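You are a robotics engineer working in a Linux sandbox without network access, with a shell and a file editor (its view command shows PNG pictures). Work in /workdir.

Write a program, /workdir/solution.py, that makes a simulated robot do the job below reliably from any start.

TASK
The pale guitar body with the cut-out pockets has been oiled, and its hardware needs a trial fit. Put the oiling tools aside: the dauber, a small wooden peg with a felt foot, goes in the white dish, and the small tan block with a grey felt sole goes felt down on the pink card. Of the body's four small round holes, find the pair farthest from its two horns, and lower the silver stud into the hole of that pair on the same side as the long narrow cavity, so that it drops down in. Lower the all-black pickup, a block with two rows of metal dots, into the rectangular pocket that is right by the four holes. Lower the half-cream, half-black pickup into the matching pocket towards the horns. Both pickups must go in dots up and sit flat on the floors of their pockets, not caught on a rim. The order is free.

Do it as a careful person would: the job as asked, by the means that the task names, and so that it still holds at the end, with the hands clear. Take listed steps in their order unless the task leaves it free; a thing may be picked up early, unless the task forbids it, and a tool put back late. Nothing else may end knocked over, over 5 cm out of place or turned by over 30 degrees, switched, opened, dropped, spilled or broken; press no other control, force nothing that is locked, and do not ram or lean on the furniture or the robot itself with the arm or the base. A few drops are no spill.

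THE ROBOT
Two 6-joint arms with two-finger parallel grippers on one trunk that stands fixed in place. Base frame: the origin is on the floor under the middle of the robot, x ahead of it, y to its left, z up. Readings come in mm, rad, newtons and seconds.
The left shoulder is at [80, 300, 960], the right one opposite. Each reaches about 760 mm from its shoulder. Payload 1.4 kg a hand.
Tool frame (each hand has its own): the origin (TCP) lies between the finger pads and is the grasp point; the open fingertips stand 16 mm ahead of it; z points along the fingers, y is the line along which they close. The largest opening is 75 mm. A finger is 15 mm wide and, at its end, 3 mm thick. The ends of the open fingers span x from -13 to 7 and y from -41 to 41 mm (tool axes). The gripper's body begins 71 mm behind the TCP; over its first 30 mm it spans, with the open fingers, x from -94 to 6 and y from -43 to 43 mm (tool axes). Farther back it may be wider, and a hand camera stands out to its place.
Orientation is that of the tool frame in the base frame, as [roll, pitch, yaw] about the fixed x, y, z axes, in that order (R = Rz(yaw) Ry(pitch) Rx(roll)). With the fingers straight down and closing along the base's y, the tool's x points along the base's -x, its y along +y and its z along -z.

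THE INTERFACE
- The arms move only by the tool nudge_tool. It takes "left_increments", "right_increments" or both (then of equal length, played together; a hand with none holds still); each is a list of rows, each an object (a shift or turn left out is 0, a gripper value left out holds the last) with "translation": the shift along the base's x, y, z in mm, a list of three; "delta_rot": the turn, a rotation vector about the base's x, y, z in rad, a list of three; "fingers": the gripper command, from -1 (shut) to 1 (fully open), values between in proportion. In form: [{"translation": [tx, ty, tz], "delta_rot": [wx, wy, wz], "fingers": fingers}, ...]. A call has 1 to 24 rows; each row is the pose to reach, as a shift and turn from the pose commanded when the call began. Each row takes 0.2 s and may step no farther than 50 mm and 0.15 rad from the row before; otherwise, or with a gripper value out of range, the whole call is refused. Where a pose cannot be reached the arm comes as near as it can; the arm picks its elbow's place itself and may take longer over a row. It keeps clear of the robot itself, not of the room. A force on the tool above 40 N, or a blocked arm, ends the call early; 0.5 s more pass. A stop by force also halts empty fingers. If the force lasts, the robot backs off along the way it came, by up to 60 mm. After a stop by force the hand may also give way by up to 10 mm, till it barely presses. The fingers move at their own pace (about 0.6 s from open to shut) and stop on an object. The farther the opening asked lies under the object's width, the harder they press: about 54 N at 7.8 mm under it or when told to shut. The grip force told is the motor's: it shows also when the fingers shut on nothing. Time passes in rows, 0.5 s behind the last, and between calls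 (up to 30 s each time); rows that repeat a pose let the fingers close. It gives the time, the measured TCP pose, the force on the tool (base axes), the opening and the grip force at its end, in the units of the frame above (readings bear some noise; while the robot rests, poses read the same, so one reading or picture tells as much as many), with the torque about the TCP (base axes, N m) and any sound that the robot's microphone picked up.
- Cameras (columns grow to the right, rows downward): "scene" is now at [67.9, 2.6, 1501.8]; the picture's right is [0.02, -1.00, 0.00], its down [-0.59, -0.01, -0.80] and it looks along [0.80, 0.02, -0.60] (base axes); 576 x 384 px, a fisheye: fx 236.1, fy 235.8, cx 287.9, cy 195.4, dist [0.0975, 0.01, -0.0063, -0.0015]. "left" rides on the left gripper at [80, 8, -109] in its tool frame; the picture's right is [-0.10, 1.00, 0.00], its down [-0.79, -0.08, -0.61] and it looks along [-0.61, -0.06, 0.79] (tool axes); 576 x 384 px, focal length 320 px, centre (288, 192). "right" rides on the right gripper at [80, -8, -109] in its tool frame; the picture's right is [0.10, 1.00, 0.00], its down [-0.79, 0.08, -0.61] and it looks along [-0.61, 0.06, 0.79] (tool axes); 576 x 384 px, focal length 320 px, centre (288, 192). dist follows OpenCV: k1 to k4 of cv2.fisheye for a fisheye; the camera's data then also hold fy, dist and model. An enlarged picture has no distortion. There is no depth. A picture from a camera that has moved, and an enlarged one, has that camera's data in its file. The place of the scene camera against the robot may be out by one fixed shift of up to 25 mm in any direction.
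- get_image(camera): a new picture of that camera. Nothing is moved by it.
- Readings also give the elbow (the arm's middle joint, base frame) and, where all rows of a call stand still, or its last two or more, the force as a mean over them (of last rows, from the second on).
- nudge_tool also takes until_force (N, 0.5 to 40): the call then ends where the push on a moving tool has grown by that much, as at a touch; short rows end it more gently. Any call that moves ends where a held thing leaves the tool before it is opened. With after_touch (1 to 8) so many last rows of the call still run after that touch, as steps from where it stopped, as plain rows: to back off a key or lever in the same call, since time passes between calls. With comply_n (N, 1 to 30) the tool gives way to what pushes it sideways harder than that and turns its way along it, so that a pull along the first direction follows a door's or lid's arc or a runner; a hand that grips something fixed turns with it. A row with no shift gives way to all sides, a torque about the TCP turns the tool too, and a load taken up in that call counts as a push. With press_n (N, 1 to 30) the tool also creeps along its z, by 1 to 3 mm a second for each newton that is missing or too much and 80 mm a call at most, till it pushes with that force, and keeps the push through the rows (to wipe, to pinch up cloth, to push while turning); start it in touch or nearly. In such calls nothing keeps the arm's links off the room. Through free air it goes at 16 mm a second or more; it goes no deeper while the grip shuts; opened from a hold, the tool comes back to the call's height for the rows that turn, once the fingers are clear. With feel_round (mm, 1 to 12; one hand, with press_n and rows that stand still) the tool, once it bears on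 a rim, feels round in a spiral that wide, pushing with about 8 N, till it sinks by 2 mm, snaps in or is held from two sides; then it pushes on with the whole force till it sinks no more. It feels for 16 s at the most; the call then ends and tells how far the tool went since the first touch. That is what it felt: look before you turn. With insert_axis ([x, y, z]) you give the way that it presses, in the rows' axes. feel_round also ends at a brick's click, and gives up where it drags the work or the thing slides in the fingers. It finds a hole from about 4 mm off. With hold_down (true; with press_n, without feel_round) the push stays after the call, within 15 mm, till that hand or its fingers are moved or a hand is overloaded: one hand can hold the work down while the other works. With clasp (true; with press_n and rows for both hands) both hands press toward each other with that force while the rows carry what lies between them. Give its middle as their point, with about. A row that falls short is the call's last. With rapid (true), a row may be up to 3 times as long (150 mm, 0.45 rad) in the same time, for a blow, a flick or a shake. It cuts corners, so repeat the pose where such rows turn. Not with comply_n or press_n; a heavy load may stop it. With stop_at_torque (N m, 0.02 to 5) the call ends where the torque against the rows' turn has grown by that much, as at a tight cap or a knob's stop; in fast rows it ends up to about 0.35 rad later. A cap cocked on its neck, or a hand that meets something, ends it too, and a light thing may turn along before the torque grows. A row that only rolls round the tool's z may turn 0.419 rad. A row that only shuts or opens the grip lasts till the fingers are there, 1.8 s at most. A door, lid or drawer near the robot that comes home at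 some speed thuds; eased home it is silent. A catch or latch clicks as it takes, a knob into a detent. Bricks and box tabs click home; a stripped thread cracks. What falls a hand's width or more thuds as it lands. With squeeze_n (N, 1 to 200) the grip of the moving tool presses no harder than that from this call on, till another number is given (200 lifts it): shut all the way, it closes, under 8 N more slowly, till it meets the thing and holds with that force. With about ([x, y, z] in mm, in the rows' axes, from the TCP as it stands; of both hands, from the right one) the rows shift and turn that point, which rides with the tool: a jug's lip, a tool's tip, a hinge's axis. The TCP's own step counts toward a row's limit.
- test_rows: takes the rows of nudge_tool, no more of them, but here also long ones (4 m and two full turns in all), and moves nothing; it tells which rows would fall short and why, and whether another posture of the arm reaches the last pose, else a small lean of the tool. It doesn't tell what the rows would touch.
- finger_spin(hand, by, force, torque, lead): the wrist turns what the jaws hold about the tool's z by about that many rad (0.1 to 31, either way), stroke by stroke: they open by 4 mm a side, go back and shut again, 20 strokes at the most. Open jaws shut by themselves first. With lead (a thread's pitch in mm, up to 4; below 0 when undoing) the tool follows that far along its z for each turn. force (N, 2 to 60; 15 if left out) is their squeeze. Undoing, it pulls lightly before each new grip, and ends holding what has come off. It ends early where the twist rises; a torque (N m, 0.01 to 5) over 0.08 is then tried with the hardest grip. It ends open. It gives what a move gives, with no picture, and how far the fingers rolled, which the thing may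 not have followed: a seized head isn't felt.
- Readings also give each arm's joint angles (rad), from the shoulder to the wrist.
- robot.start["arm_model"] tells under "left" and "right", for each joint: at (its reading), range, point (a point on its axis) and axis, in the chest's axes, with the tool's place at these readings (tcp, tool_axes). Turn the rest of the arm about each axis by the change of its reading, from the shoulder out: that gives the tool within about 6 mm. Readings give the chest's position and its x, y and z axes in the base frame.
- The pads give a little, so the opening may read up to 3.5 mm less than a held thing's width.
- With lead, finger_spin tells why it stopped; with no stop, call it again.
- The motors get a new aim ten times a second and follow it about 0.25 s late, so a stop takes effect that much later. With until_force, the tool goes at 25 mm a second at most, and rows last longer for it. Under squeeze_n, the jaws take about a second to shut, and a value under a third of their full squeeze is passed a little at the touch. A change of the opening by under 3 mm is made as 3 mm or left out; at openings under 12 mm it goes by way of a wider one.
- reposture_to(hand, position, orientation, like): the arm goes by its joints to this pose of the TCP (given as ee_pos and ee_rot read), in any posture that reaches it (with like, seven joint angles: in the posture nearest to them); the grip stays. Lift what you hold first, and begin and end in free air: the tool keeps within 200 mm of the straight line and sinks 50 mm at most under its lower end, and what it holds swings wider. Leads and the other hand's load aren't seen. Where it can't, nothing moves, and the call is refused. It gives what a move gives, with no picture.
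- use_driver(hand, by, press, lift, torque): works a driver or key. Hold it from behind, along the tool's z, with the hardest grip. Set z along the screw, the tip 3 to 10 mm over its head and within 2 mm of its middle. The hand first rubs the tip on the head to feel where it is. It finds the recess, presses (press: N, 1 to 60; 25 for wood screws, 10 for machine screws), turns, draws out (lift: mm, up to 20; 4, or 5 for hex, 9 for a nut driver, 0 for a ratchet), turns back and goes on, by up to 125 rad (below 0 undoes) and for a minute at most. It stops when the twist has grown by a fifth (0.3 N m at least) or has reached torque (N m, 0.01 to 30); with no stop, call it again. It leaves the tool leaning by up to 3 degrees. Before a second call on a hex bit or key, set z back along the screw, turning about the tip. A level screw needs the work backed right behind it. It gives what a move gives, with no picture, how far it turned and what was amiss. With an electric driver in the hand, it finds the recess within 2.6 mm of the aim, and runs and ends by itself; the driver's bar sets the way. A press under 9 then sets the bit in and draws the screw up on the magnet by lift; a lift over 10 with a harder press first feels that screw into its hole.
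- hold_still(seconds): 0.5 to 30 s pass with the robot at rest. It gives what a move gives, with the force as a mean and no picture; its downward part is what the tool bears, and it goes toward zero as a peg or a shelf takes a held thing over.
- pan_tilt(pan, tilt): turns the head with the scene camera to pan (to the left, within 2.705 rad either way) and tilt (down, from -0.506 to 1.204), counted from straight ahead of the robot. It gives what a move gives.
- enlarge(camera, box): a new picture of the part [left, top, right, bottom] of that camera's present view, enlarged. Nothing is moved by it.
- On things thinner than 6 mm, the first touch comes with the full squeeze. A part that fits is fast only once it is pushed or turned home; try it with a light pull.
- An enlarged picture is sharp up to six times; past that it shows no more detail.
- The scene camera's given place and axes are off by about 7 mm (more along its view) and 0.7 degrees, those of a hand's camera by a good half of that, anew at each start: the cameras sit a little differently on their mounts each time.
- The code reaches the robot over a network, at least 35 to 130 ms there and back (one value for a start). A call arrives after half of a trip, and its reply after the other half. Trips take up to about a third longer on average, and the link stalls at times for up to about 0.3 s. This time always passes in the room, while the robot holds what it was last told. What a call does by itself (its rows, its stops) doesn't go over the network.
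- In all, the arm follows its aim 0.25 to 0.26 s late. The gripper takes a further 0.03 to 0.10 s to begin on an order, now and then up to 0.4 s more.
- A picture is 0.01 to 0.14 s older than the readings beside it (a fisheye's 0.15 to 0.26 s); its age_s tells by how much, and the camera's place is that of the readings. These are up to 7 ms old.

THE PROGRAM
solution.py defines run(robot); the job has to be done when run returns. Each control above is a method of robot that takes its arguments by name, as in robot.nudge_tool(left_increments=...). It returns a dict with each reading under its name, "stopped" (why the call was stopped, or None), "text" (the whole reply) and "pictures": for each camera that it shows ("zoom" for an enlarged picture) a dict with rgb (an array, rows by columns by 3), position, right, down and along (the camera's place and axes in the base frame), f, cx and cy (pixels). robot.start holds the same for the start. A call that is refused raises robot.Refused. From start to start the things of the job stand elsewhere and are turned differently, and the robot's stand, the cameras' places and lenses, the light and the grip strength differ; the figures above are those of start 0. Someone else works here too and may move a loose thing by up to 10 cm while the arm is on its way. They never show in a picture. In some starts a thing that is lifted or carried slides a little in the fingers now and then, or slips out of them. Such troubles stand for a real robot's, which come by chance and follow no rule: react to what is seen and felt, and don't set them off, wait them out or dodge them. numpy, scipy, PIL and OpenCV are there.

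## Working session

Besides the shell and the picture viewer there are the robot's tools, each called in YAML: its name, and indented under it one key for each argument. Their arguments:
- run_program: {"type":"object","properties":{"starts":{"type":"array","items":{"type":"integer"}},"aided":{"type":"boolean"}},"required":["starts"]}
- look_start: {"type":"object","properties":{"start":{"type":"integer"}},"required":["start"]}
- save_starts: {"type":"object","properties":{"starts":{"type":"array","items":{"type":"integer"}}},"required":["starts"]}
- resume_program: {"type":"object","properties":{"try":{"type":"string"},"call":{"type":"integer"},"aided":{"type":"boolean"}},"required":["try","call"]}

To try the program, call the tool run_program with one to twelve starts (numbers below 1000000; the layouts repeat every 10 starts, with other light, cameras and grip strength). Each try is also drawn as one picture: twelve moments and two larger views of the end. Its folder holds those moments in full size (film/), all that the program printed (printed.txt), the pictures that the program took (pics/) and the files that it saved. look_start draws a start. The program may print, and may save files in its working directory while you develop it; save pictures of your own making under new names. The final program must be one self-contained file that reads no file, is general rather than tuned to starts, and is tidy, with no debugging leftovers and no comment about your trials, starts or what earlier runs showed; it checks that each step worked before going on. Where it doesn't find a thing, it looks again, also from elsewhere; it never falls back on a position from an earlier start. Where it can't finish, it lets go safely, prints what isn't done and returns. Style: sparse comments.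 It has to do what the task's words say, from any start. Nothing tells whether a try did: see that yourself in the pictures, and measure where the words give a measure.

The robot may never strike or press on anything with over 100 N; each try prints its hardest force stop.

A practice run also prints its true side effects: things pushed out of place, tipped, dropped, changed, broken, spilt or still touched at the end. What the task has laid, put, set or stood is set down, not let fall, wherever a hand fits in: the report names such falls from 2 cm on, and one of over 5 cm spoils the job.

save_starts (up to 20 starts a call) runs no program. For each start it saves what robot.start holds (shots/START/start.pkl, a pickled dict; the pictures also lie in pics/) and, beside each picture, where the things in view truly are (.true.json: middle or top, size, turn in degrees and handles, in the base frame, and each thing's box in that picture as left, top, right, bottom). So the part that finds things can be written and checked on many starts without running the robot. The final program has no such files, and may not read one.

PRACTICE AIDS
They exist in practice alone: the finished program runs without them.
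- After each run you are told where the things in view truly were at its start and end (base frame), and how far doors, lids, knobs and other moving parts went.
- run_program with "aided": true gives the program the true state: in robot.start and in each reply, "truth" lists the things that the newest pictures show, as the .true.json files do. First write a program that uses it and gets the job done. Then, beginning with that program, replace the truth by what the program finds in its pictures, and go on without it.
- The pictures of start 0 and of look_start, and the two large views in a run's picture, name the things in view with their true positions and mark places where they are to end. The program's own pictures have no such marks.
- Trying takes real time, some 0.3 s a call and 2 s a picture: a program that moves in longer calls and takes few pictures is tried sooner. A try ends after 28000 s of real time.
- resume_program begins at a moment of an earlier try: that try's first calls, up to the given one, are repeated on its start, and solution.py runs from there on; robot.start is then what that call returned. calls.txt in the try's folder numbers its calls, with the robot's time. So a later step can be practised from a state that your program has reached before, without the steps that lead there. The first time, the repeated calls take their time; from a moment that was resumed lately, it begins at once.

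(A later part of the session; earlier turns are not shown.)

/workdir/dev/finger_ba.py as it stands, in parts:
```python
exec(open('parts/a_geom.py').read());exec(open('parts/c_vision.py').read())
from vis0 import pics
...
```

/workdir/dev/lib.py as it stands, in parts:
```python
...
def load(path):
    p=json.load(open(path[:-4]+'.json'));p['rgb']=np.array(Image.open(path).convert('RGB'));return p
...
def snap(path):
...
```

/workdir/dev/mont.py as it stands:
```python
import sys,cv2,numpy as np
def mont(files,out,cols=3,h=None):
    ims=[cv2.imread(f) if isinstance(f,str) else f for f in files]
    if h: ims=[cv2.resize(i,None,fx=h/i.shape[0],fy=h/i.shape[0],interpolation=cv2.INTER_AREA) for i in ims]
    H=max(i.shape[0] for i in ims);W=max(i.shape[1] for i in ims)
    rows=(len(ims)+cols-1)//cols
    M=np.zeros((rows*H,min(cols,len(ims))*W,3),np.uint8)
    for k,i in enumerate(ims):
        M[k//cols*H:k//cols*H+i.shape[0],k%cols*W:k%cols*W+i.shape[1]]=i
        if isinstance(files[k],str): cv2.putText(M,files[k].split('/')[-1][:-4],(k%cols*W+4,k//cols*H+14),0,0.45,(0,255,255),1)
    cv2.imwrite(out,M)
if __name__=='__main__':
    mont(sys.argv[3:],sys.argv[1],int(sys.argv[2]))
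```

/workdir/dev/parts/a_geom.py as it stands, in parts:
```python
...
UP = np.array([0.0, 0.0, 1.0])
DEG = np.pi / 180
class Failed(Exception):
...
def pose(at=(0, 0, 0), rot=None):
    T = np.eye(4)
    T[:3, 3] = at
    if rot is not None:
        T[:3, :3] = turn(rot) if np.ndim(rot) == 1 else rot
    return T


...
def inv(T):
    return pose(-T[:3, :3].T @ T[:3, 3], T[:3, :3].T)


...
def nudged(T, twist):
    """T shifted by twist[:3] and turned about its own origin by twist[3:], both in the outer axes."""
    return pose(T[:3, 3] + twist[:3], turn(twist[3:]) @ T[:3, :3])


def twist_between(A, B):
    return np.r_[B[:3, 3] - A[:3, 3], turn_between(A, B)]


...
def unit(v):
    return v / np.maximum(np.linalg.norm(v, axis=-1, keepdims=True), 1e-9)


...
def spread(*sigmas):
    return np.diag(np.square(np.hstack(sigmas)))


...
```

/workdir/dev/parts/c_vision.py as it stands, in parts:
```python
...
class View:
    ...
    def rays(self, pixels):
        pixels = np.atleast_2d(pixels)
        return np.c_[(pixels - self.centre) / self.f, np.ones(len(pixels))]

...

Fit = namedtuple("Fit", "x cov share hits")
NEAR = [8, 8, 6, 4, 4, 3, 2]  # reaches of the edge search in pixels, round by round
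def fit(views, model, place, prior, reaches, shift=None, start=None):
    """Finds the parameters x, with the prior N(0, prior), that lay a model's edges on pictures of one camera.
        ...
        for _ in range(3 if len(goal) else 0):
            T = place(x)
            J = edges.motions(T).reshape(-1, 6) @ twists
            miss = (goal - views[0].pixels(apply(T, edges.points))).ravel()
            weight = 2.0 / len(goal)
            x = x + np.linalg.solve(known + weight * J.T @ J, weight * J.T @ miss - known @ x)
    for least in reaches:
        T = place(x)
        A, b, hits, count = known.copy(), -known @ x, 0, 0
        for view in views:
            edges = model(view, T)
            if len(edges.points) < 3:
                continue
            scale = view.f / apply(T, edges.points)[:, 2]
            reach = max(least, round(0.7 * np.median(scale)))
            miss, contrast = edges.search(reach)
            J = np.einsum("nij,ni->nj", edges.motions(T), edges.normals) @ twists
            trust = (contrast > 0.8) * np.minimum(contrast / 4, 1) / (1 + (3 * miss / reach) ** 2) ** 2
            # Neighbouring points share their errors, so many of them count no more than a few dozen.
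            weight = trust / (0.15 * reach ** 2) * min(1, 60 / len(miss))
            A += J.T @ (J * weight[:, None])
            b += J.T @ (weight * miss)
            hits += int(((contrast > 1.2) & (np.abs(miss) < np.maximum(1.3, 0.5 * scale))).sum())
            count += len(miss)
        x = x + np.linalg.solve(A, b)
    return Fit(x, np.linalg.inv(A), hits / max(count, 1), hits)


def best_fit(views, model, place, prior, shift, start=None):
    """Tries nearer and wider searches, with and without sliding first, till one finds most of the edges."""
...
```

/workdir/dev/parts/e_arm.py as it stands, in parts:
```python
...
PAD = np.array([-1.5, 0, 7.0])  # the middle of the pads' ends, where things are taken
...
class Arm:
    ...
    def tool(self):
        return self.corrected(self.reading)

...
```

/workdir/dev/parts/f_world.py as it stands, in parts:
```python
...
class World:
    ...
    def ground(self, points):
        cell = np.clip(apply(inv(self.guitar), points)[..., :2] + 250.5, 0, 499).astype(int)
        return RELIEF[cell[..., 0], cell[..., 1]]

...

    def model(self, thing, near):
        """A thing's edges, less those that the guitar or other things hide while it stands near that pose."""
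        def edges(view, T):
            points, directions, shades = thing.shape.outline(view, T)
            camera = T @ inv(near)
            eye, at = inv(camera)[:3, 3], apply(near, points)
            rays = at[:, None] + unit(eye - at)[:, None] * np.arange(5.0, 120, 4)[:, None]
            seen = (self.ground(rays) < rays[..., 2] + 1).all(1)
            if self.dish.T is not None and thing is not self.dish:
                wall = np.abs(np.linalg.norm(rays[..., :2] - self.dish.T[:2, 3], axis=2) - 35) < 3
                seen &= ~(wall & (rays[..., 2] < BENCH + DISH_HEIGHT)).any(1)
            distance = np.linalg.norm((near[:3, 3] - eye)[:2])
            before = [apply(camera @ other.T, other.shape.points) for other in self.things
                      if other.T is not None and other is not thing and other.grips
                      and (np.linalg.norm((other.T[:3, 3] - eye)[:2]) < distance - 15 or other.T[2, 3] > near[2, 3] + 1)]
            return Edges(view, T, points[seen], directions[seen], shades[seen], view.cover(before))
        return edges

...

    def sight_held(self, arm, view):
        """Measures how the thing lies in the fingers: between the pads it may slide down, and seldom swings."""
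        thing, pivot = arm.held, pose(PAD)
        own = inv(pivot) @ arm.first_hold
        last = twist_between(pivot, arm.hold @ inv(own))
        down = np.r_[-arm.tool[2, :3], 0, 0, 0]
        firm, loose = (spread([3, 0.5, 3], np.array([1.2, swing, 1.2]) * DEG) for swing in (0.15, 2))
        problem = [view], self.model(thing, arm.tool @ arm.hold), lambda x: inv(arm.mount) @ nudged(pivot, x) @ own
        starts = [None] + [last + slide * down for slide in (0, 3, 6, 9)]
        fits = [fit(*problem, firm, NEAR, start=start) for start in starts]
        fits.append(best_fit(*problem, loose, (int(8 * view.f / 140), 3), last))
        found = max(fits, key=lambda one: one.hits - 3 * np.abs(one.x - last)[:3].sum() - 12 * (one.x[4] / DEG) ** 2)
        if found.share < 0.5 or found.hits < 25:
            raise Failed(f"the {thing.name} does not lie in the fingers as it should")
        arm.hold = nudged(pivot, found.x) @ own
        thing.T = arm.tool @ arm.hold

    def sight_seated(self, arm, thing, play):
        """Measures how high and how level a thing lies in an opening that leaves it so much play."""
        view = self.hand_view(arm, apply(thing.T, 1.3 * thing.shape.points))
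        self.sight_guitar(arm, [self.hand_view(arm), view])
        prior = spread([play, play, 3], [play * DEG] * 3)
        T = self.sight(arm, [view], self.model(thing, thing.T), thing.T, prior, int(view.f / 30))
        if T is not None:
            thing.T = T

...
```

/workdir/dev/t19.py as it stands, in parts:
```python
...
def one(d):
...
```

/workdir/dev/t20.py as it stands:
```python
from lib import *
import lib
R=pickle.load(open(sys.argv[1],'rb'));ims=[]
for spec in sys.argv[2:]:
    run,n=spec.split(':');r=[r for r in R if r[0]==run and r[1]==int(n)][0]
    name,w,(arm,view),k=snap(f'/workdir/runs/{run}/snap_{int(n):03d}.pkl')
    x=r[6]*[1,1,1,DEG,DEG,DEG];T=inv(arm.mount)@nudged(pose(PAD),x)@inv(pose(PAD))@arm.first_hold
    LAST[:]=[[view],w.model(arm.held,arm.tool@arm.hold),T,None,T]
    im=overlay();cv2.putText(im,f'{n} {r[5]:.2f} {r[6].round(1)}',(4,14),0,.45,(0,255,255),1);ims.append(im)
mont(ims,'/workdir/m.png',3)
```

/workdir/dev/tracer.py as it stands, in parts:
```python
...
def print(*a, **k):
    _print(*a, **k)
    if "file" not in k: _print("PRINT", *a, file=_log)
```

View /workdir/m.png

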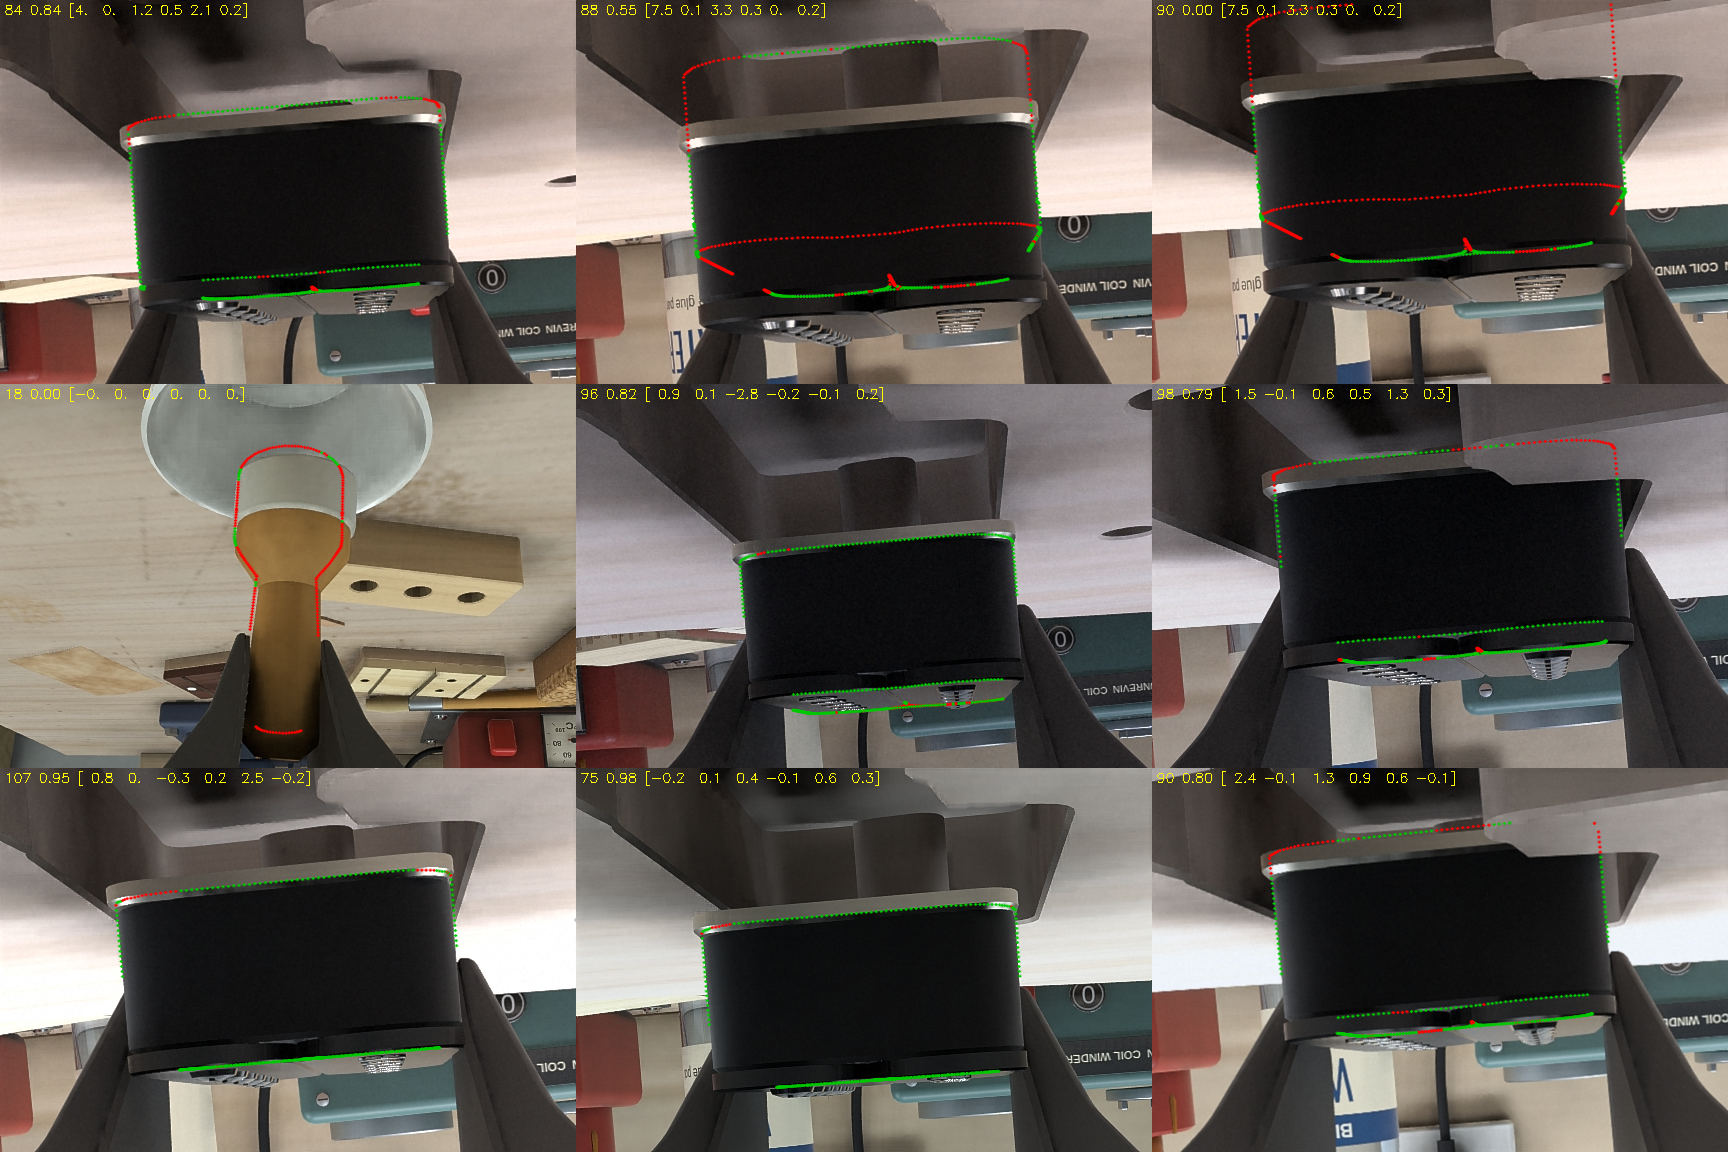

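```bash
cd /workdir/dev; python3 - <<'E'
p='parts/c_vision.py';s=open(p).read()
s=s.replace('"x cov share hits"','"x cov share hits merit"')
s=s.replace("A, b, hits, count = known.copy(), -known @ x, 0, 0","A, b, found = known.copy(), -known @ x, np.zeros(0)")
s=s.replace('''            hits += int(((contrast > 1.2) & (np.abs(miss) < np.maximum(1.3, 0.5 * scale))).sum())
            count += len(miss)
''','''            found = np.r_[found, contrast * (np.abs(miss) < np.maximum(1.3, 0.5 * scale))]
''')
s=s.replace("    return Fit(x, np.linalg.inv(A), hits / max(count, 1), hits)","""    hits = int((found > 1.2).sum())
    return Fit(x, np.linalg.inv(A), hits / max(len(found), 1), hits, (np.minimum(found / 10, 1) - 0.25).sum())""")
open(p,'w').write(s)
p='parts/f_world.py';s=open(p).read()
s=s.replace('''        found = max(fits, key=lambda one: one.hits - 3 * np.abs(one.x - last)[:3].sum() - 12 * (one.x[4] / DEG) ** 2)
        if found.share < 0.5 or found.hits < 25:
            raise Failed(f"the {thing.name} does not lie in the fingers as it should")
''','''        fits = [one for one in fits if one.share > 0.5 and one.hits > 25]
        if not fits:
            raise Failed(f"the {thing.name} does not lie in the fingers as it should")
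        found = max(fits, key=lambda one: one.merit - 2 * np.abs(one.x - last)[:3].sum() - 10 * (one.x[4] / DEG) ** 2)
''')
open(p,'w').write(s)
E
time python3 t19.py h4.pkl 038 039 040
```

```text
old 871 share 0.920 low 3 fail 0 jumps 52
new 871 share 0.922 low 3 fail 0 jumps 23
('038_start38', 77, 'black ', [1.7, -0.0, 3.3, -0.4, 0.2, 0.1])
('038_start38', 79, 'black ', [1.4, 0.0, -1.9, 0.0, 0.5, -0.2])
('038_start42', 75, 'black ', [1.1, 0.2, -1.9, 0.3, 0.4, 0.3])
('039_start40', 135, 'stud', [-1.5, 0.1, 1.7, 0.2, -0.0, -0.3])
('039_start40', 145, 'stud', [1.2, -0.1, -1.6, -0.0, 0.5, -0.0])
('039_start40', 147, 'stud', [-2.0, 0.1, 2.5, 0.1, 0.2, -0.0])
('039_start41', 107, 'black ', [0.6, 0.2, 0.3, -0.1, 2.5, -0.4])
('039_start47', 75, 'black ', [-0.6, 0.1, -2.5, -1.0, -0.4, 0.5])
('039_start53', 98, 'black ', [0.6, -0.1, 3.4, 0.6, 1.4, 0.1])
('039_start53', 100, 'black ', [-2.1, 0.1, -1.6, -1.0, -1.3, 0.2])
('039_start53', 104, 'black ', [1.3, -0.1, 2.4, 0.4, 1.2, -0.5])
('039_start53', 106, 'black ', [-0.8, 0.1, -3.0, -0.7, -1.2, 0.2])
('040_start48', 124, 'black ', [1.4, -0.1, 2.7, 0.0, 0.6, 0.1])
('040_start48', 140, 'black ', [-1.0, -0.2, -0.9, 0.0, -2.3, 0.4])
('040_start48', 160, 'black ', [-1.0, -0.1, -1.0, 0.3, -2.4, 0.3])
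('040_start48', 162, 'black ', [1.5, 0.1, 0.7, 0.1, 2.2, -0.1])
('040_start48', 168, 'black ', [-1.0, -0.2, -0.6, -0.3, -2.0, 0.4])
('040_start48', 178, 'black ', [0.8, 0.2, 1.2, -0.2, 2.9, -0.4])
('040_start48', 182, 'black ', [-1.4, -0.5, 2.3, -0.2, -0.6, -0.3])
('040_start48', 194, 'black ', [1.5, 0.5, -2.0, 0.2, 0.3, 0.2])
('040_start52', 86, 'black ', [1.0, -0.0, 0.0, 0.1, -2.0, 0.0])
('040_start52', 88, 'black ', [-0.9, -0.0, -0.2, -0.1, 2.1, 0.1])
('040_start57', 90, 'black ', [2.8, -0.1, -0.2, 1.1, 0.5, -0.1])
low: [('040_start48', 172, 'black ', 0.71, 0.59), ('040_start52', 86, 'black ', 0.9, 0.65), ('040_start55', 18, 'dauber', 0.53, 0.62)]
real	2m40.782s
user	5m11.096s
sys	0m6.269s
```

```bash
cd /workdir/dev; cat > t21.py <<'E'
from lib import *
import lib
R=pickle.load(open(sys.argv[1],'rb'))
for spec in sys.argv[2:]:
    run,n=spec.split(':');i=[i for i,r in enumerate(R) if r[0]==run and r[1]==int(n)][0]
    name,w,(arm,view),k=snap(f'/workdir/runs/{run}/snap_{int(n):03d}.pkl')
    if not R[i][3]: arm.hold=nudged(pose(PAD),R[i-1][6]*[1,1,1,DEG,DEG,DEG])@inv(pose(PAD))@arm.first_hold
    print(spec,'last',R[i-1][6],'tilt %.0f'%(np.arccos(-arm.tool[2,2])/DEG),'f',view.f)
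    f0=lib.fit
    def f(*aa,**kk):
        r=f0(*aa,**kk);print('   %.2f %d %.0f'%(r.share,r.hits,r.merit),r.x/[1,1,1,DEG,DEG,DEG]);return r
    lib.fit=f;w.sight_held(arm,view);lib.fit=f0
E
python3 t21.py h4.pkl 039_start53:{96,98} 040_start52:{84,86} 040_start57:90 039_start40:135 039_start47:73; python3 t20.py h4.pkl 040_start52:{84,86,88} 039_start40:{133,135} 039_start47:{73,75} 040_start48:{182,194}
```

```text
039_start53:96 last [ 0.38  0.03 -2.19 -0.35 -0.13  0.12] tilt 52 f 1008.8
   0.82 363 181 [ 0.88  0.06 -2.83 -0.15 -0.06  0.23]
   0.80 352 180 [ 0.79  0.09 -2.73 -0.27 -0.07  0.11]
   0.57 267 131 [ 3.14  0.04 -0.44  0.63  0.02  0.11]
   0.45 219 -30 [5.7  0.03 1.48 0.38 0.02 0.19]
   0.18 89 -42 [ 7.69  0.1   2.85  0.14 -0.01 -0.1 ]
   0.79 347 177 [ 0.78  0.09 -2.71 -0.31 -0.12  0.11]
   0.79 347 177 [ 0.79  0.09 -2.72 -0.32 -0.12  0.11]
   0.79 348 177 [ 0.8   0.09 -2.73 -0.32 -0.12  0.11]
   0.79 348 177 [ 0.8   0.09 -2.73 -0.32 -0.12  0.11]
039_start53:98 last [ 0.88  0.06 -2.83 -0.15 -0.06  0.23] tilt 54 f 1282.0
   0.73 350 147 [ 0.1  -0.03 -1.25  0.66 -0.02  0.35]
   0.73 328 163 [-0.29 -0.04 -1.17 -0.17  0.02  0.22]
   0.57 276 116 [ 2.28 -0.01  0.74  0.65  0.02  0.01]
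   0.46 230 -8 [ 5.02 -0.03  2.74  0.18  0.02  0.21]
   0.43 211 -14 [5.06 0.02 2.96 0.13 0.02 0.01]
   0.75 359 174 [1.24 0.12 1.02 0.46 1.38 0.49]
   0.73 330 164 [-0.28 -0.04 -1.19 -0.16  0.03  0.21]
   0.79 379 195 [ 1.47 -0.07  0.59  0.46  1.32  0.29]
   0.74 341 157 [-1.15 -0.05  0.03 -0.01  0.02  0.25]
040_start52:84 last [-0.45 -0.06  0.36 -0.41  0.01  0.22] tilt 52 f 1017.1
   0.49 198 68 [ 1.26  0.15 -1.18 -0.06  0.04  0.19]
   0.49 198 68 [ 1.26  0.15 -1.18 -0.06  0.04  0.19]
   0.58 254 76 [ 3.21  0.07  0.14  0.4  -0.01  0.11]
   0.53 258 128 [5.06 0.01 1.47 0.52 0.02 0.22]
   0.47 313 -2 [7.57 0.14 3.42 0.18 0.02 0.1 ]
   0.84 376 206 [3.97 0.02 1.15 0.51 2.06 0.23]
040_start52:86 last [3.97 0.02 1.15 0.51 2.06 0.23] tilt 54 f 1222.6
   0.49 198 60 [ 1.3   0.12 -1.27  0.17  0.03  0.15]
   0.65 310 165 [ 5.   -0.03  1.17  0.6   0.01  0.26]
   0.45 283 8 [ 7.41 -0.    3.18  0.38  0.05  0.37]
   0.48 319 9 [7.71 0.13 3.36 0.3  0.03 0.05]
   0.18 141 -86 [ 9.62  0.13  4.94  0.19 -0.01  0.12]
   0.75 335 176 [ 4.04 -0.01  1.06  0.52  2.04  0.26]
   0.75 335 176 [ 4.04 -0.01  1.06  0.52  2.04  0.26]
   0.94 424 290 [3.19 0.09 0.57 0.18 3.85 0.24]
040_start57:90 last [-0.42  0.02  1.46 -0.2   0.1   0.06] tilt 57 f 1161.1
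   0.77 345 177 [-0.39  0.01  1.42 -0.2   0.11  0.06]
   0.76 346 173 [-0.79  0.04  2.26  0.22 -0.    0.12]
   0.72 339 152 [ 2.52  0.02  2.22 -0.36  0.04  0.06]
   0.48 240 5 [ 5.54 -0.04  3.41  0.28  0.03 -0.05]
   0.19 104 -54 [ 7.19 -0.04  4.49  0.1  -0.01 -0.12]
   0.74 342 161 [ 2.32 -0.03  1.78 -0.42  0.7   0.19]
   0.78 342 177 [-0.18  0.02  0.99 -0.23  0.25 -0.  ]
   0.80 380 203 [ 2.38 -0.07  1.3   0.9   0.59 -0.07]
039_start40:135 last [ 0.46  0.03  0.92 -0.63  0.    0.82] tilt 51 f 866.7
   0.91 154 96 [-0.01 -0.04 -0.18 -0.51 -0.    0.56]
   0.96 164 107 [-1.01  0.11  2.66 -0.44 -0.01  0.53]
   0.70 125 64 [ 2.3   0.08  3.62 -0.46  0.    0.58]
   0.56 102 43 [ 5.25  0.07  4.2  -0.44  0.    0.5 ]
   0.49 92 28 [ 7.94  0.14  5.52 -0.25  0.    0.28]
   0.99 166 109 [-0.76  0.1   2.4  -0.47 -1.07  0.58]
039_start47:73 last [ 0.62 -0.18  1.43  0.57  0.31  0.23] tilt 56 f 1025.6
   0.84 383 197 [-0.03 -0.02 -0.78  0.3  -0.01  0.33]
   0.86 410 254 [ 0.33 -0.21  2.01  0.6   0.06 -0.04]
   0.54 268 -7 [ 3.89 -0.05  2.3   0.78  0.02  0.32]
   0.49 236 -12 [ 3.94  0.07  2.4   0.21  0.02 -0.02]
   0.08 38 -80 [ 4.72  0.07  2.89  0.06 -0.    0.02]
   0.87 408 256 [ 1.06 -0.04  0.56  0.8   0.4   0.3 ]
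```

View /workdir/m.png

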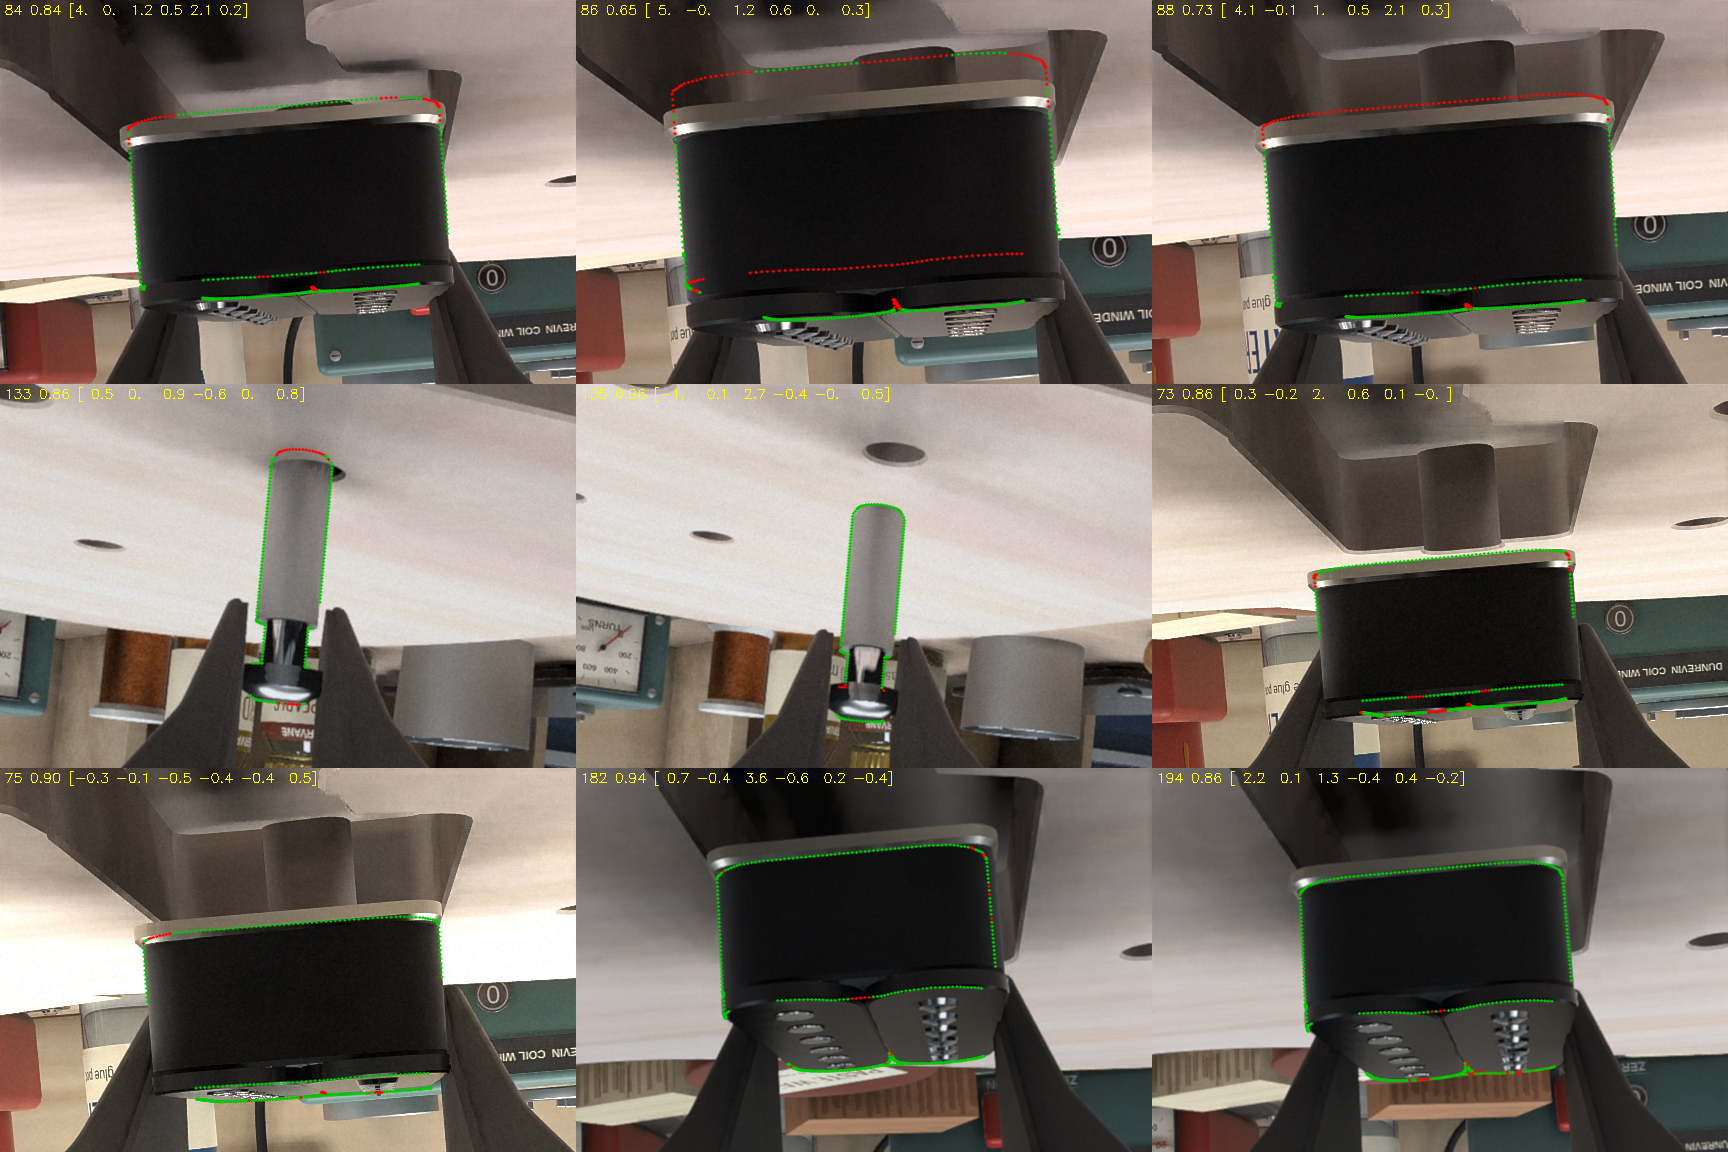

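```bash
cd /workdir/dev; python3 - <<'E'
p='parts/f_world.py';s=open(p).read()
s=s.replace('''    def model(self, thing, near):
        """A thing's edges, less those that the guitar or other things hide while it stands near that pose."""''','''    def model(self, thing, near, depth=np.inf):
        """A thing's edges up to that depth behind its middle, less those that are hidden while it is near that pose."""''')
s=s.replace('''            seen = (self.ground(rays) < rays[..., 2] + 1).all(1)
''','''            seen = (self.ground(rays) < rays[..., 2] + 1).all(1) & (points[:, :2] @ unit(inv(T)[:2, 3]) > -depth)
''')
a=s.index('    def sight_held');b=s.index('    def sight_seated')
s=s[:a]+'''    def sight_held(self, arm, view):
        """Measures how the thing lies in the fingers: between the pads it may slide down, and seldom swings."""
        thing, pivot = arm.held, pose(PAD)
        own = inv(pivot) @ arm.first_hold
        last = twist_between(pivot, arm.hold @ inv(own))
        down = np.r_[-arm.tool[2, :3], 0, 0, 0]
        grazing = thing.period and unit((inv(arm.hold) @ arm.mount)[:3, 3] - thing.grip_height * UP)[2] < 0.3
        model = self.model(thing, arm.tool @ arm.hold, 0 if grazing else np.inf)  # a far edge then blurs into the near
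        problem = [view], model, lambda x: inv(arm.mount) @ nudged(pivot, x) @ own
        firm, loose = (spread([3, 0.5, 3], np.array([1.2, swing, 1.2]) * DEG) for swing in (0.15, 2))
        millimetre = int(view.f / 130)
        fits = [fit(*problem, firm, [millimetre + 2] * 2 + NEAR[2:], start=last + slide * down)
                for slide in np.arange(-3, 10, 1.5)]
        fits.append(best_fit(*problem, loose, (8 * millimetre, 3), last))
        fits = [one for one in fits if one.share > 0.5 and one.hits > 25]
        if not fits:
            raise Failed(f"the {thing.name} does not lie in the fingers as it should")
        found = max(fits, key=lambda one: one.merit - 2 * np.abs(one.x - last)[:3].sum() - 10 * (one.x[4] / DEG) ** 2)
        arm.hold = nudged(pivot, found.x) @ own
        thing.T = arm.tool @ arm.hold

'''+s[b:]
open(p,'w').write(s)
E
time python3 t19.py h5.pkl 038 039 040
```

```text
old 871 share 0.920 low 3 fail 0 jumps 52
new 871 share 0.935 low 1 fail 0 jumps 11
('038_start37', 79, 'black ', [-1.4, 0.0, 2.8, 0.1, 1.6, -0.1])
('038_start38', 75, 'black ', [-1.3, -0.1, 1.9, 0.0, 0.0, -0.2])
('038_start38', 77, 'black ', [2.2, -0.0, -0.0, -0.1, -1.8, 0.0])
('039_start40', 135, 'stud', [-1.5, 0.1, 1.7, 0.2, -0.0, -0.3])
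('039_start40', 147, 'stud', [-1.4, 0.1, 1.8, 0.0, -0.0, 0.0])
('039_start46', 93, 'black ', [0.3, 0.1, 1.1, 0.1, 2.2, -0.2])
('039_start46', 97, 'black ', [-0.6, -0.0, -0.8, -0.4, -2.3, 0.1])
('039_start53', 70, 'cream ', [-1.5, -0.2, -1.5, -0.3, 0.0, 0.5])
('039_start54', 115, 'stud', [-1.7, -0.2, -3.2, 0.0, 0.0, -0.2])
('040_start48', 124, 'black ', [2.5, 0.2, 0.4, 0.0, -0.0, 0.4])
('040_start48', 218, 'black ', [-1.3, -0.0, 1.8, 0.0, -0.0, -0.2])
low: [('040_start55', 18, 'dauber', 0.53, 0.52)]
real	3m28.627s
user	6m40.958s
sys	0m3.632s
```

```bash
cd /workdir/dev; python3 t21.py h5.pkl 039_start54:115 038_start37:79; python3 t20.py h5.pkl 039_start54:{113,115} 040_start56:33 038_start37:{77,79} 040_start52:88 039_start53:{68,70} 040_start48:218; python3 - <<'E'
import pickle,numpy as np
R=pickle.load(open('h5.pkl','rb'))
for r in R:
    if r[7] is not None and np.linalg.norm((r[6]-r[7])[:3])>2 and r[2]!='black ': print(r[:3],r[4],round(r[5],2),r[6].round(1),r[7])
E
```

```text
039_start54:115 last [ 0.83  0.05  0.15 -0.93 -0.    1.33] tilt 53 f 969.1
   0.95 176 111 [-0.91 -0.14 -3.08 -0.89  0.01  1.11]
   0.74 133 69 [-0.18 -0.05 -1.25 -0.84  0.    1.13]
   0.79 145 93 [ 1.13  0.01 -0.32 -0.81  0.    1.08]
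   0.72 135 79 [ 2.4   0.03  0.54 -0.85  0.    1.13]
   0.59 113 52 [ 3.32  0.05  1.05 -0.84  0.    1.12]
   0.58 110 51 [ 4.92  0.17  2.48 -0.73  0.01  0.98]
   0.51 96 39 [ 5.46  0.16  2.67 -0.77  0.    1.03]
   0.44 84 27 [ 6.9   0.22  3.53 -0.73  0.    0.97]
   0.49 90 34 [ 8.92  0.32  4.6  -0.56  0.    0.75]
   0.81 149 98 [ 1.1  -0.05 -0.95 -0.86  0.5   1.14]
038_start37:79 last [-0.18 -0.08 -1.12 -0.2  -0.   -0.15] tilt 55 f 1218.6
   0.58 131 5 [-3.78  0.37 -2.16  0.37 -0.04 -0.95]
   0.24 41 -23 [-2.33 -0.05 -0.22  0.03 -0.   -0.16]
   0.74 102 51 [-0.04  0.34 -1.34 -0.07  0.02  0.05]
   0.68 100 22 [ 1.74  0.12 -0.47  0.08 -0.    0.07]
   0.67 94 21 [ 1.89 -0.07 -0.7  -0.06 -0.   -0.13]
   0.16 23 -29 [ 1.38 -0.11  2.34 -0.17 -0.    0.07]
   0.30 49 -6 [ 4.08 -0.14  2.97 -0.01 -0.   -0.31]
   0.24 40 -16 [ 4.39 -0.06  4.18 -0.06 -0.01 -0.13]
   0.23 38 -17 [ 4.64 -0.1   3.85 -0.06 -0.   -0.2 ]
   0.79 193 96 [-0.86 -0.13  0.3  -0.18  2.41  0.49]
   0.74 104 53 [ 0.05  0.22 -1.23  0.09  0.5   0.14]
   0.92 220 136 [-1.56 -0.07  1.64 -0.1   1.56 -0.29]
['039_start50', 30, 'felt b'] 0.85 1.0 [ 0.4 -0.1  2.3  0.2 -0.  -0.1] [ 2.6 -0.3  1.3  0.2 -0.4  0.1]
['039_start53', 68, 'cream '] 0.98 0.82 [ 2.1  0.1  0.8  0.1 -0.  -0.4] [ 0.3 -0.1 -0.9 -0.1  0.3  0.1]
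['039_start54', 115, 'stud'] 0.82 0.95 [-0.9 -0.1 -3.1 -0.9  0.   1.1] [ 0.8 -0.  -0.6 -0.8  0.6  1.1]
['039_start54', 117, 'stud'] 0.95 0.79 [-1.5 -0.  -1.9 -0.6  0.3  0.8] [ 0.8  0.1  0.1 -0.5  0.3  0.7]
['040_start56', 33, 'felt b'] 0.53 1.0 [ 4.8 -0.1  4.1 -0.1 -0.  -0.1] [ 1.4 -0.  -0.4  0.1  0.4 -0.3]
```

View /workdir/m.png

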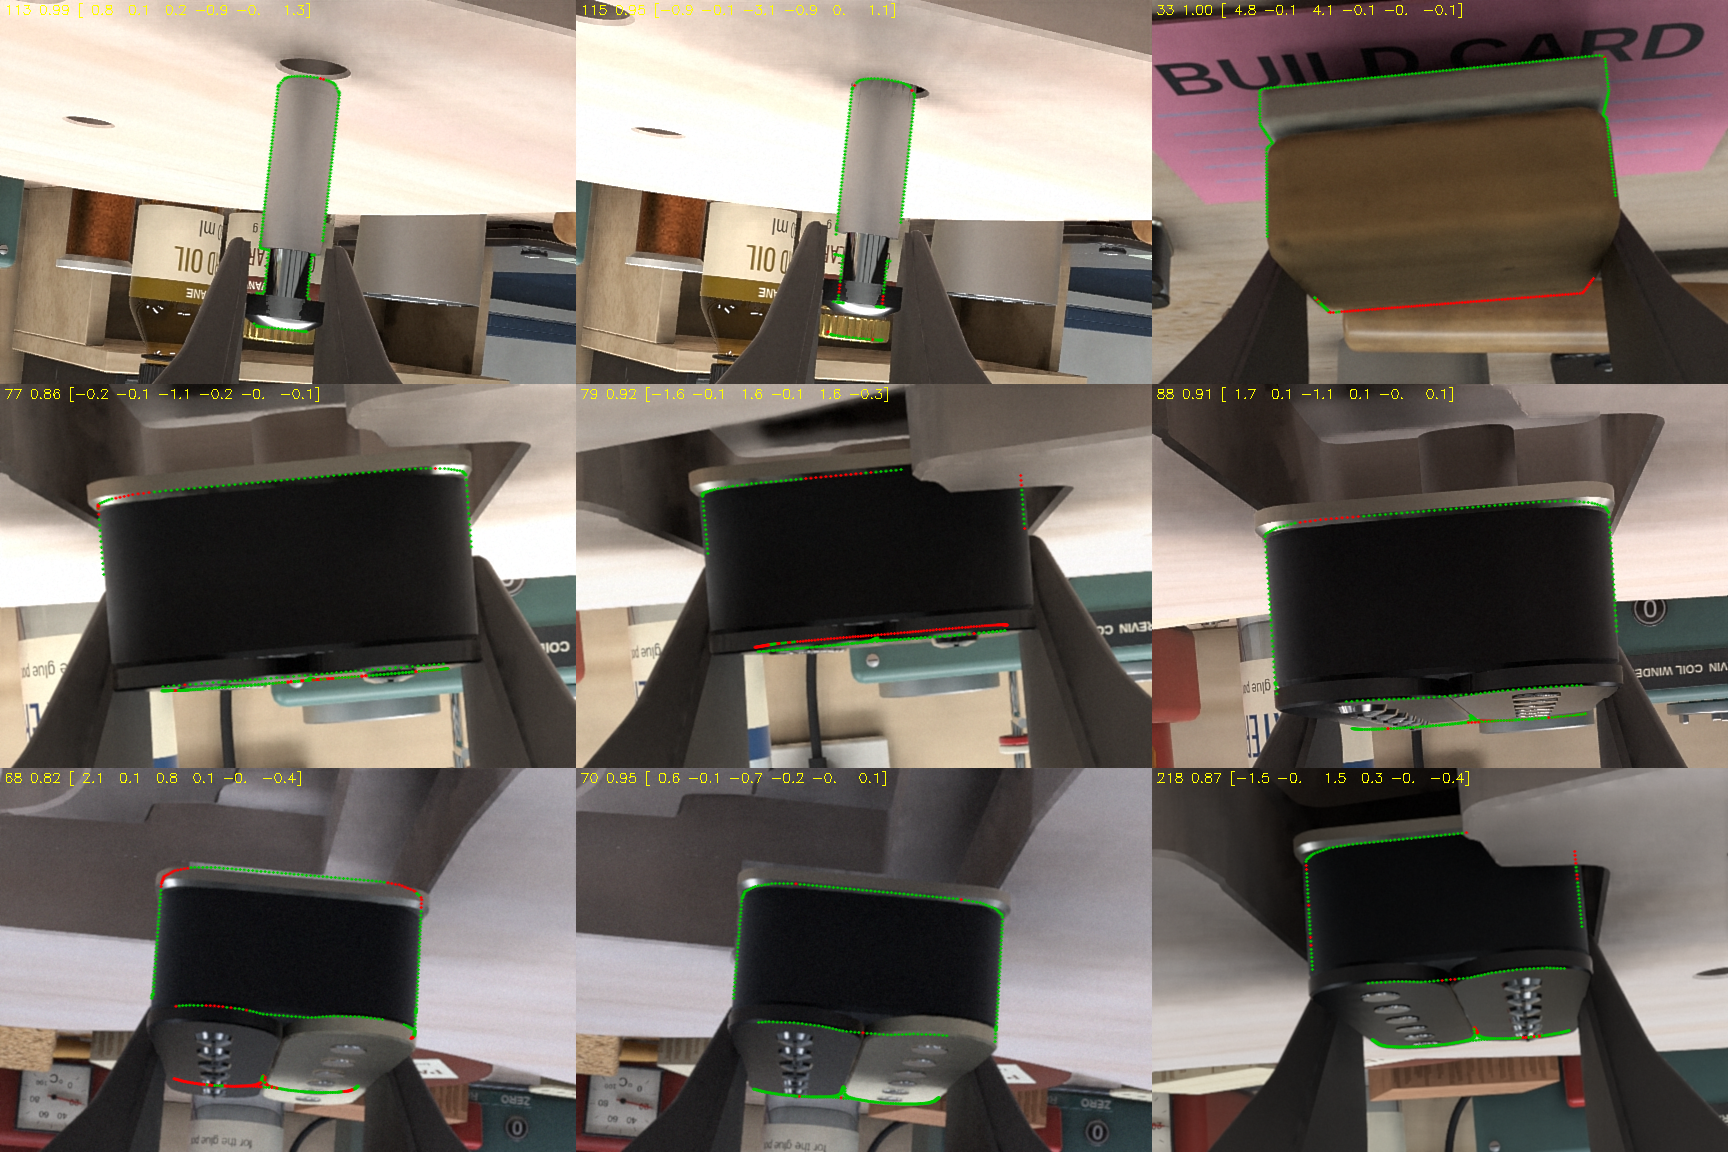

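```bash
cd /workdir/dev; python3 - <<'E'
p='parts/c_vision.py';s=open(p).read()
s=s.replace("""    hits = int((found > 1.2).sum())
    return Fit(x, np.linalg.inv(A), hits / max(len(found), 1), hits, (np.minimum(found / 10, 1) - 0.25).sum())""","""    hits, count = int((found > 1.2).sum()), max(len(found), 1)
    return Fit(x, np.linalg.inv(A), hits / count, hits, np.minimum(found / 10, 1).sum() / count)""")
open(p,'w').write(s)
p='parts/f_world.py';s=open(p).read()
s=s.replace('''        found = max(fits, key=lambda one: one.merit - 2 * np.abs(one.x - last)[:3].sum() - 10 * (one.x[4] / DEG) ** 2)
''','''        found = max(fits, key=lambda one: one.merit - min(np.linalg.norm((one.x - last)[:3]) / 25, 0.12)
                    - 0.03 * (one.x[4] / DEG) ** 2)
''').replace("np.arange(-3, 10, 1.5)","np.arange(-1.5, 10, 1.5)")
open(p,'w').write(s)
E
sed -i "s/%.2f %d %.0f/%.2f %d %.2f/" t21.py
time python3 t19.py h6.pkl 037 038 039 040;  python3 - <<'E'
import pickle,numpy as np
R=pickle.load(open('h6.pkl','rb'))
for r in R:
    if r[7] is not None and (np.linalg.norm((r[6]-r[7])[:3])>2 and r[2]!='black ' or r[3] and np.linalg.norm(r[6][:3])>3): print(r[:4],r[4],round(r[5],2),r[6].round(1),r[7])
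E
```

```text
old 1064 share 0.921 low 8 fail 0 jumps 55
new 1064 share 0.935 low 2 fail 0 jumps 6
('038_start37', 79, 'black ', [-1.3, 0.0, 3.0, 0.1, 2.3, -0.1])
('038_start38', 75, 'black ', [-0.9, -0.1, 2.2, 0.0, -0.0, -0.3])
('038_start38', 77, 'black ', [2.7, -0.0, 0.8, -0.3, -0.0, 0.2])
('039_start40', 147, 'stud', [-1.5, 0.1, 2.1, -0.0, -1.2, 0.1])
('040_start48', 124, 'black ', [2.5, 0.2, 0.4, 0.0, -0.0, 0.4])
('040_start48', 218, 'black ', [-1.2, -0.1, 1.8, 0.0, -0.0, -0.2])
low: [('039_start44', 15, 'dauber', 0.83, 0.65), ('040_start55', 18, 'dauber', 0.53, 0.62)]
['037_start32', 72, 'black ', True] 0.89 0.88 [-1.9 -0.2 -2.6 -0.3 -0.1 -0.7] [-2.4 -0.3 -2.2 -0.3 -0.6 -0.8]
['038_start39', 69, 'black ', True] 0.96 0.9 [ 2.  -0.1  2.7  0.2 -0.  -0.2] [ 2.5  0.1  0.7 -0.1 -1.5 -0.1]
['039_start40', 195, 'stud', True] 1.0 0.98 [-1.5 -0.  -2.7 -0.2 -0.6  0.2] [-1.7 -0.  -2.4 -0.2 -0.5  0.2]
['039_start48', 149, 'black ', True] 0.65 0.89 [ 3.  -0.1  2.3 -0.2 -0.  -0. ] [ 2.7 -0.1  2.2  0.4  1.  -0.1]
['039_start50', 30, 'felt b', True] 0.85 1.0 [ 0.4 -0.1  2.2  0.1 -0.  -0.1] [ 2.6 -0.3  1.3  0.2 -0.4  0.1]
['039_start51', 30, 'felt b', True] 0.87 0.9 [-2.  -0.1 -2.9  0.1 -0.   0.6] [-2.2 -0.1 -2.5  0.2 -0.7  0.6]
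['040_start55', 18, 'dauber', True] 0.53 0.62 [-0.1  0.2 -6.4 -0.2  1.3  0.1] [-0.7  0.6 -3.3  0.3  0.2 -0.1]
['040_start55', 99, 'black ', True] 0.64 0.92 [ 3.1 -0.   4.9 -0.3 -2.5 -0.5] [ 2.8 -0.   4.3 -0.4 -1.1 -0.5]
['040_start56', 33, 'felt b', True] 0.53 1.0 [ 4.8 -0.1  4.1 -0.1 -0.  -0.1] [ 1.4 -0.  -0.4  0.1  0.4 -0.3]
['040_start56', 63, 'cream ', True] 0.97 0.94 [ 2.5 -0.1  3.7 -0.6  0.   0.2] [ 2.8 -0.1  2.6  0.1  0.7 -0.3]
real	4m21.993s
user	8m31.171s
sys	0m4.601s
```

```bash
cd /workdir; grep -l "left the tool" runs/*/trace.txt runs/*/printed.txt 2>/dev/null | head -30; grep -B12 -A3 "left the tool" runs/039_start53/trace.txt | cut -c1-230 | head -24;  grep -B4 -A3 "left the tool" runs/040_start55/trace.txt | cut -c1-230 | head -12; ls runs | wc -l
```

```text
runs/039_start53/trace.txt
runs/040_start55/trace.txt
runs/039_start53/printed.txt
runs/040_start55/printed.txt
choose cream and black pickup ('right', '0.2 0.2', '[-117.4 -212.   -18.9] head -0.6 tilt 47.5 roll 0.0', '[-10.4 -97.2  17.1] head 0.4 tilt 47.5 roll 0.0', False)
    send r 21 t 202.7 miss [-0.7  1.1  2.4] gap 51.8 F [-0.4, -1.6, 3.4] room 1.03 [-142.  -212.7   38.5] head -0.4 tilt 47.4 roll -0.1  
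  guitar True #52 share 0.94 hits 441 moved(cam) [ 0.4 -3.7  1.1] [ 0.5 -0.2 -0.2] tool [-142.5 -213.5   40.3] head -0.3 tilt 47.9 roll 0.2
  thing cream and black pickup #53 share 0.99 hits 539 moved(cam) [ 0.8  1.  -0.4] [ 0.2 -0.1  0. ] [-110.5 -210.7  -42. ] yaw -0.7 lean 0.0 True 
    send r 4 t 206.4 miss [-0.   0.4  0.4] gap 51.8 F [-1.1, -1.0, 1.5] room 0.99 [-129.5 -210.6   10.8] head -0.6 tilt 47.9 roll -0.2  
    send r 4 t 208.2 miss [ 0.7 -2.1  0.5] gap 51.8 F [-1.3, -0.1, 0.6] room 0.99 [-126.8 -210.5    5.2] head -0.7 tilt 47.8 roll 0.2  
  thing cream and black pickup #54 share 0.99 hits 691 moved(cam) [0.2 0.4 0.2] [0.2 0.2 0.1] [-110.2 -210.6  -42. ] yaw -0.6 lean 0.0 True 
    send r 4 t 210.8 miss [ 0.5 -0.2  0.2] gap 51.8 F [0.0, 0.2, 2.2] room 0.99 [-117.6 -210.7  -14.6] head -0.5 tilt 47.4 roll -0.0  
  thing cream and black pickup #55 share 0.97 hits 463 moved(cam) [ 0.1 -0.4  0.3] [0.1 0.1 0. ] [-110.1 -210.5  -42. ] yaw -0.5 lean 0.0 True 
    send r 4 t 213.1 miss [-0.5 -0.3 -0.9] gap 51.8 F [-0.8, 1.2, 0.8] room 0.98 [-117.  -210.9  -18.9] head -0.5 tilt 47.4 roll -0.1  
    send r 2 t 215.1 miss [0.  0.1 0. ] gap 33.4 F [-0.1, 0.3, 2.0] room 0.98 [-117.  -210.8  -18.9] head -0.5 tilt 47.4 roll 0.0  
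take ok
    send r 4 t 217.6 miss [-0.6 -0.9  1.8] gap 0.0 F [0.7, 0.1, 0.2] room 1.14 [-117.6 -211.7   39. ] head -0.4 tilt 47.6 roll 0.1 stopped in row 4 (right hand): the held thing left the tool; the commanded pose is now the measured
put the right arm was stopped: stopped in row 4 (right hand): the held thing left the tool; the commanded pose is now the measured one
PRINT the right arm was stopped: stopped in row 4 (right hand): the held thing left the tool; the commanded pose is now the measured one
PRINT the cream and black pickup slipped out of the fingers
    send r 4 t 221.1 miss [-0.4  3.5 -6.3] gap 0.0 F [-4.5, -2.1, -3.5] room 1.22 [-139.6 -210.1   82.7] head -0.6 tilt 46.8 roll -0.1  
    send r 21 t 226.3 miss [-1.3 -3.1  4. ] gap 0.0 F [0.7, 1.6, 0.0] room 0.93 [-334.  -556.3  170.2] head -51.0 tilt 39.3 roll -1.1  
    send r 4 t 164.9 miss [0.5 1.2 0.3] gap 51.5 F [-0.7, -1.0, 1.5] room 1.05 [-115.8 -212.5  -16.1] head -0.9 tilt 30.1 roll -0.1  
    send r 4 t 166.3 miss [-0.1  0.1 -0.8] gap 51.5 F [-2.0, -0.8, 0.0] room 1.05 [-116.3 -211.4  -17.7] head -0.7 tilt 29.8 roll -0.1  
    send r 2 t 167.6 miss [0.1 0.4 0. ] gap 33.5 F [-2.1, -0.2, -0.1] room 1.05 [-116.2 -211.   -17.7] head -0.6 tilt 29.8 roll -0.1  
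take ok
    send r 4 t 169.6 miss [ 0.  -0.6 -2.6] gap 0.0 F [0.0, -0.4, -0.4] room 1.16 [-116.2 -211.2   51.7] head -0.7 tilt 29.9 roll 0.1 stopped in row 4 (right hand): the held thing left the tool; the commanded pose is now the measur
put the right arm was stopped: stopped in row 4 (right hand): the held thing left the tool; the commanded pose is now the measured one
PRINT the right arm was stopped: stopped in row 4 (right hand): the held thing left the tool; the commanded pose is now the measured one
PRINT the cream and black pickup slipped out of the fingers
    send r 4 t 172.5 miss [ 1.1 -1.1 -4.2] gap 0.0 F [0.5, -0.4, -2.7] room 1.01 [-130.1 -212.6   97.6] head -1.1 tilt 29.5 roll -0.1  
    send r 17 t 176.5 miss [-1.2 -3.   1.3] gap 0.0 F [0.3, 0.2, -1.9] room 0.92 [-275.7 -499.6  155.8] head -53.5 tilt 34.0 roll 3.0  
99
```

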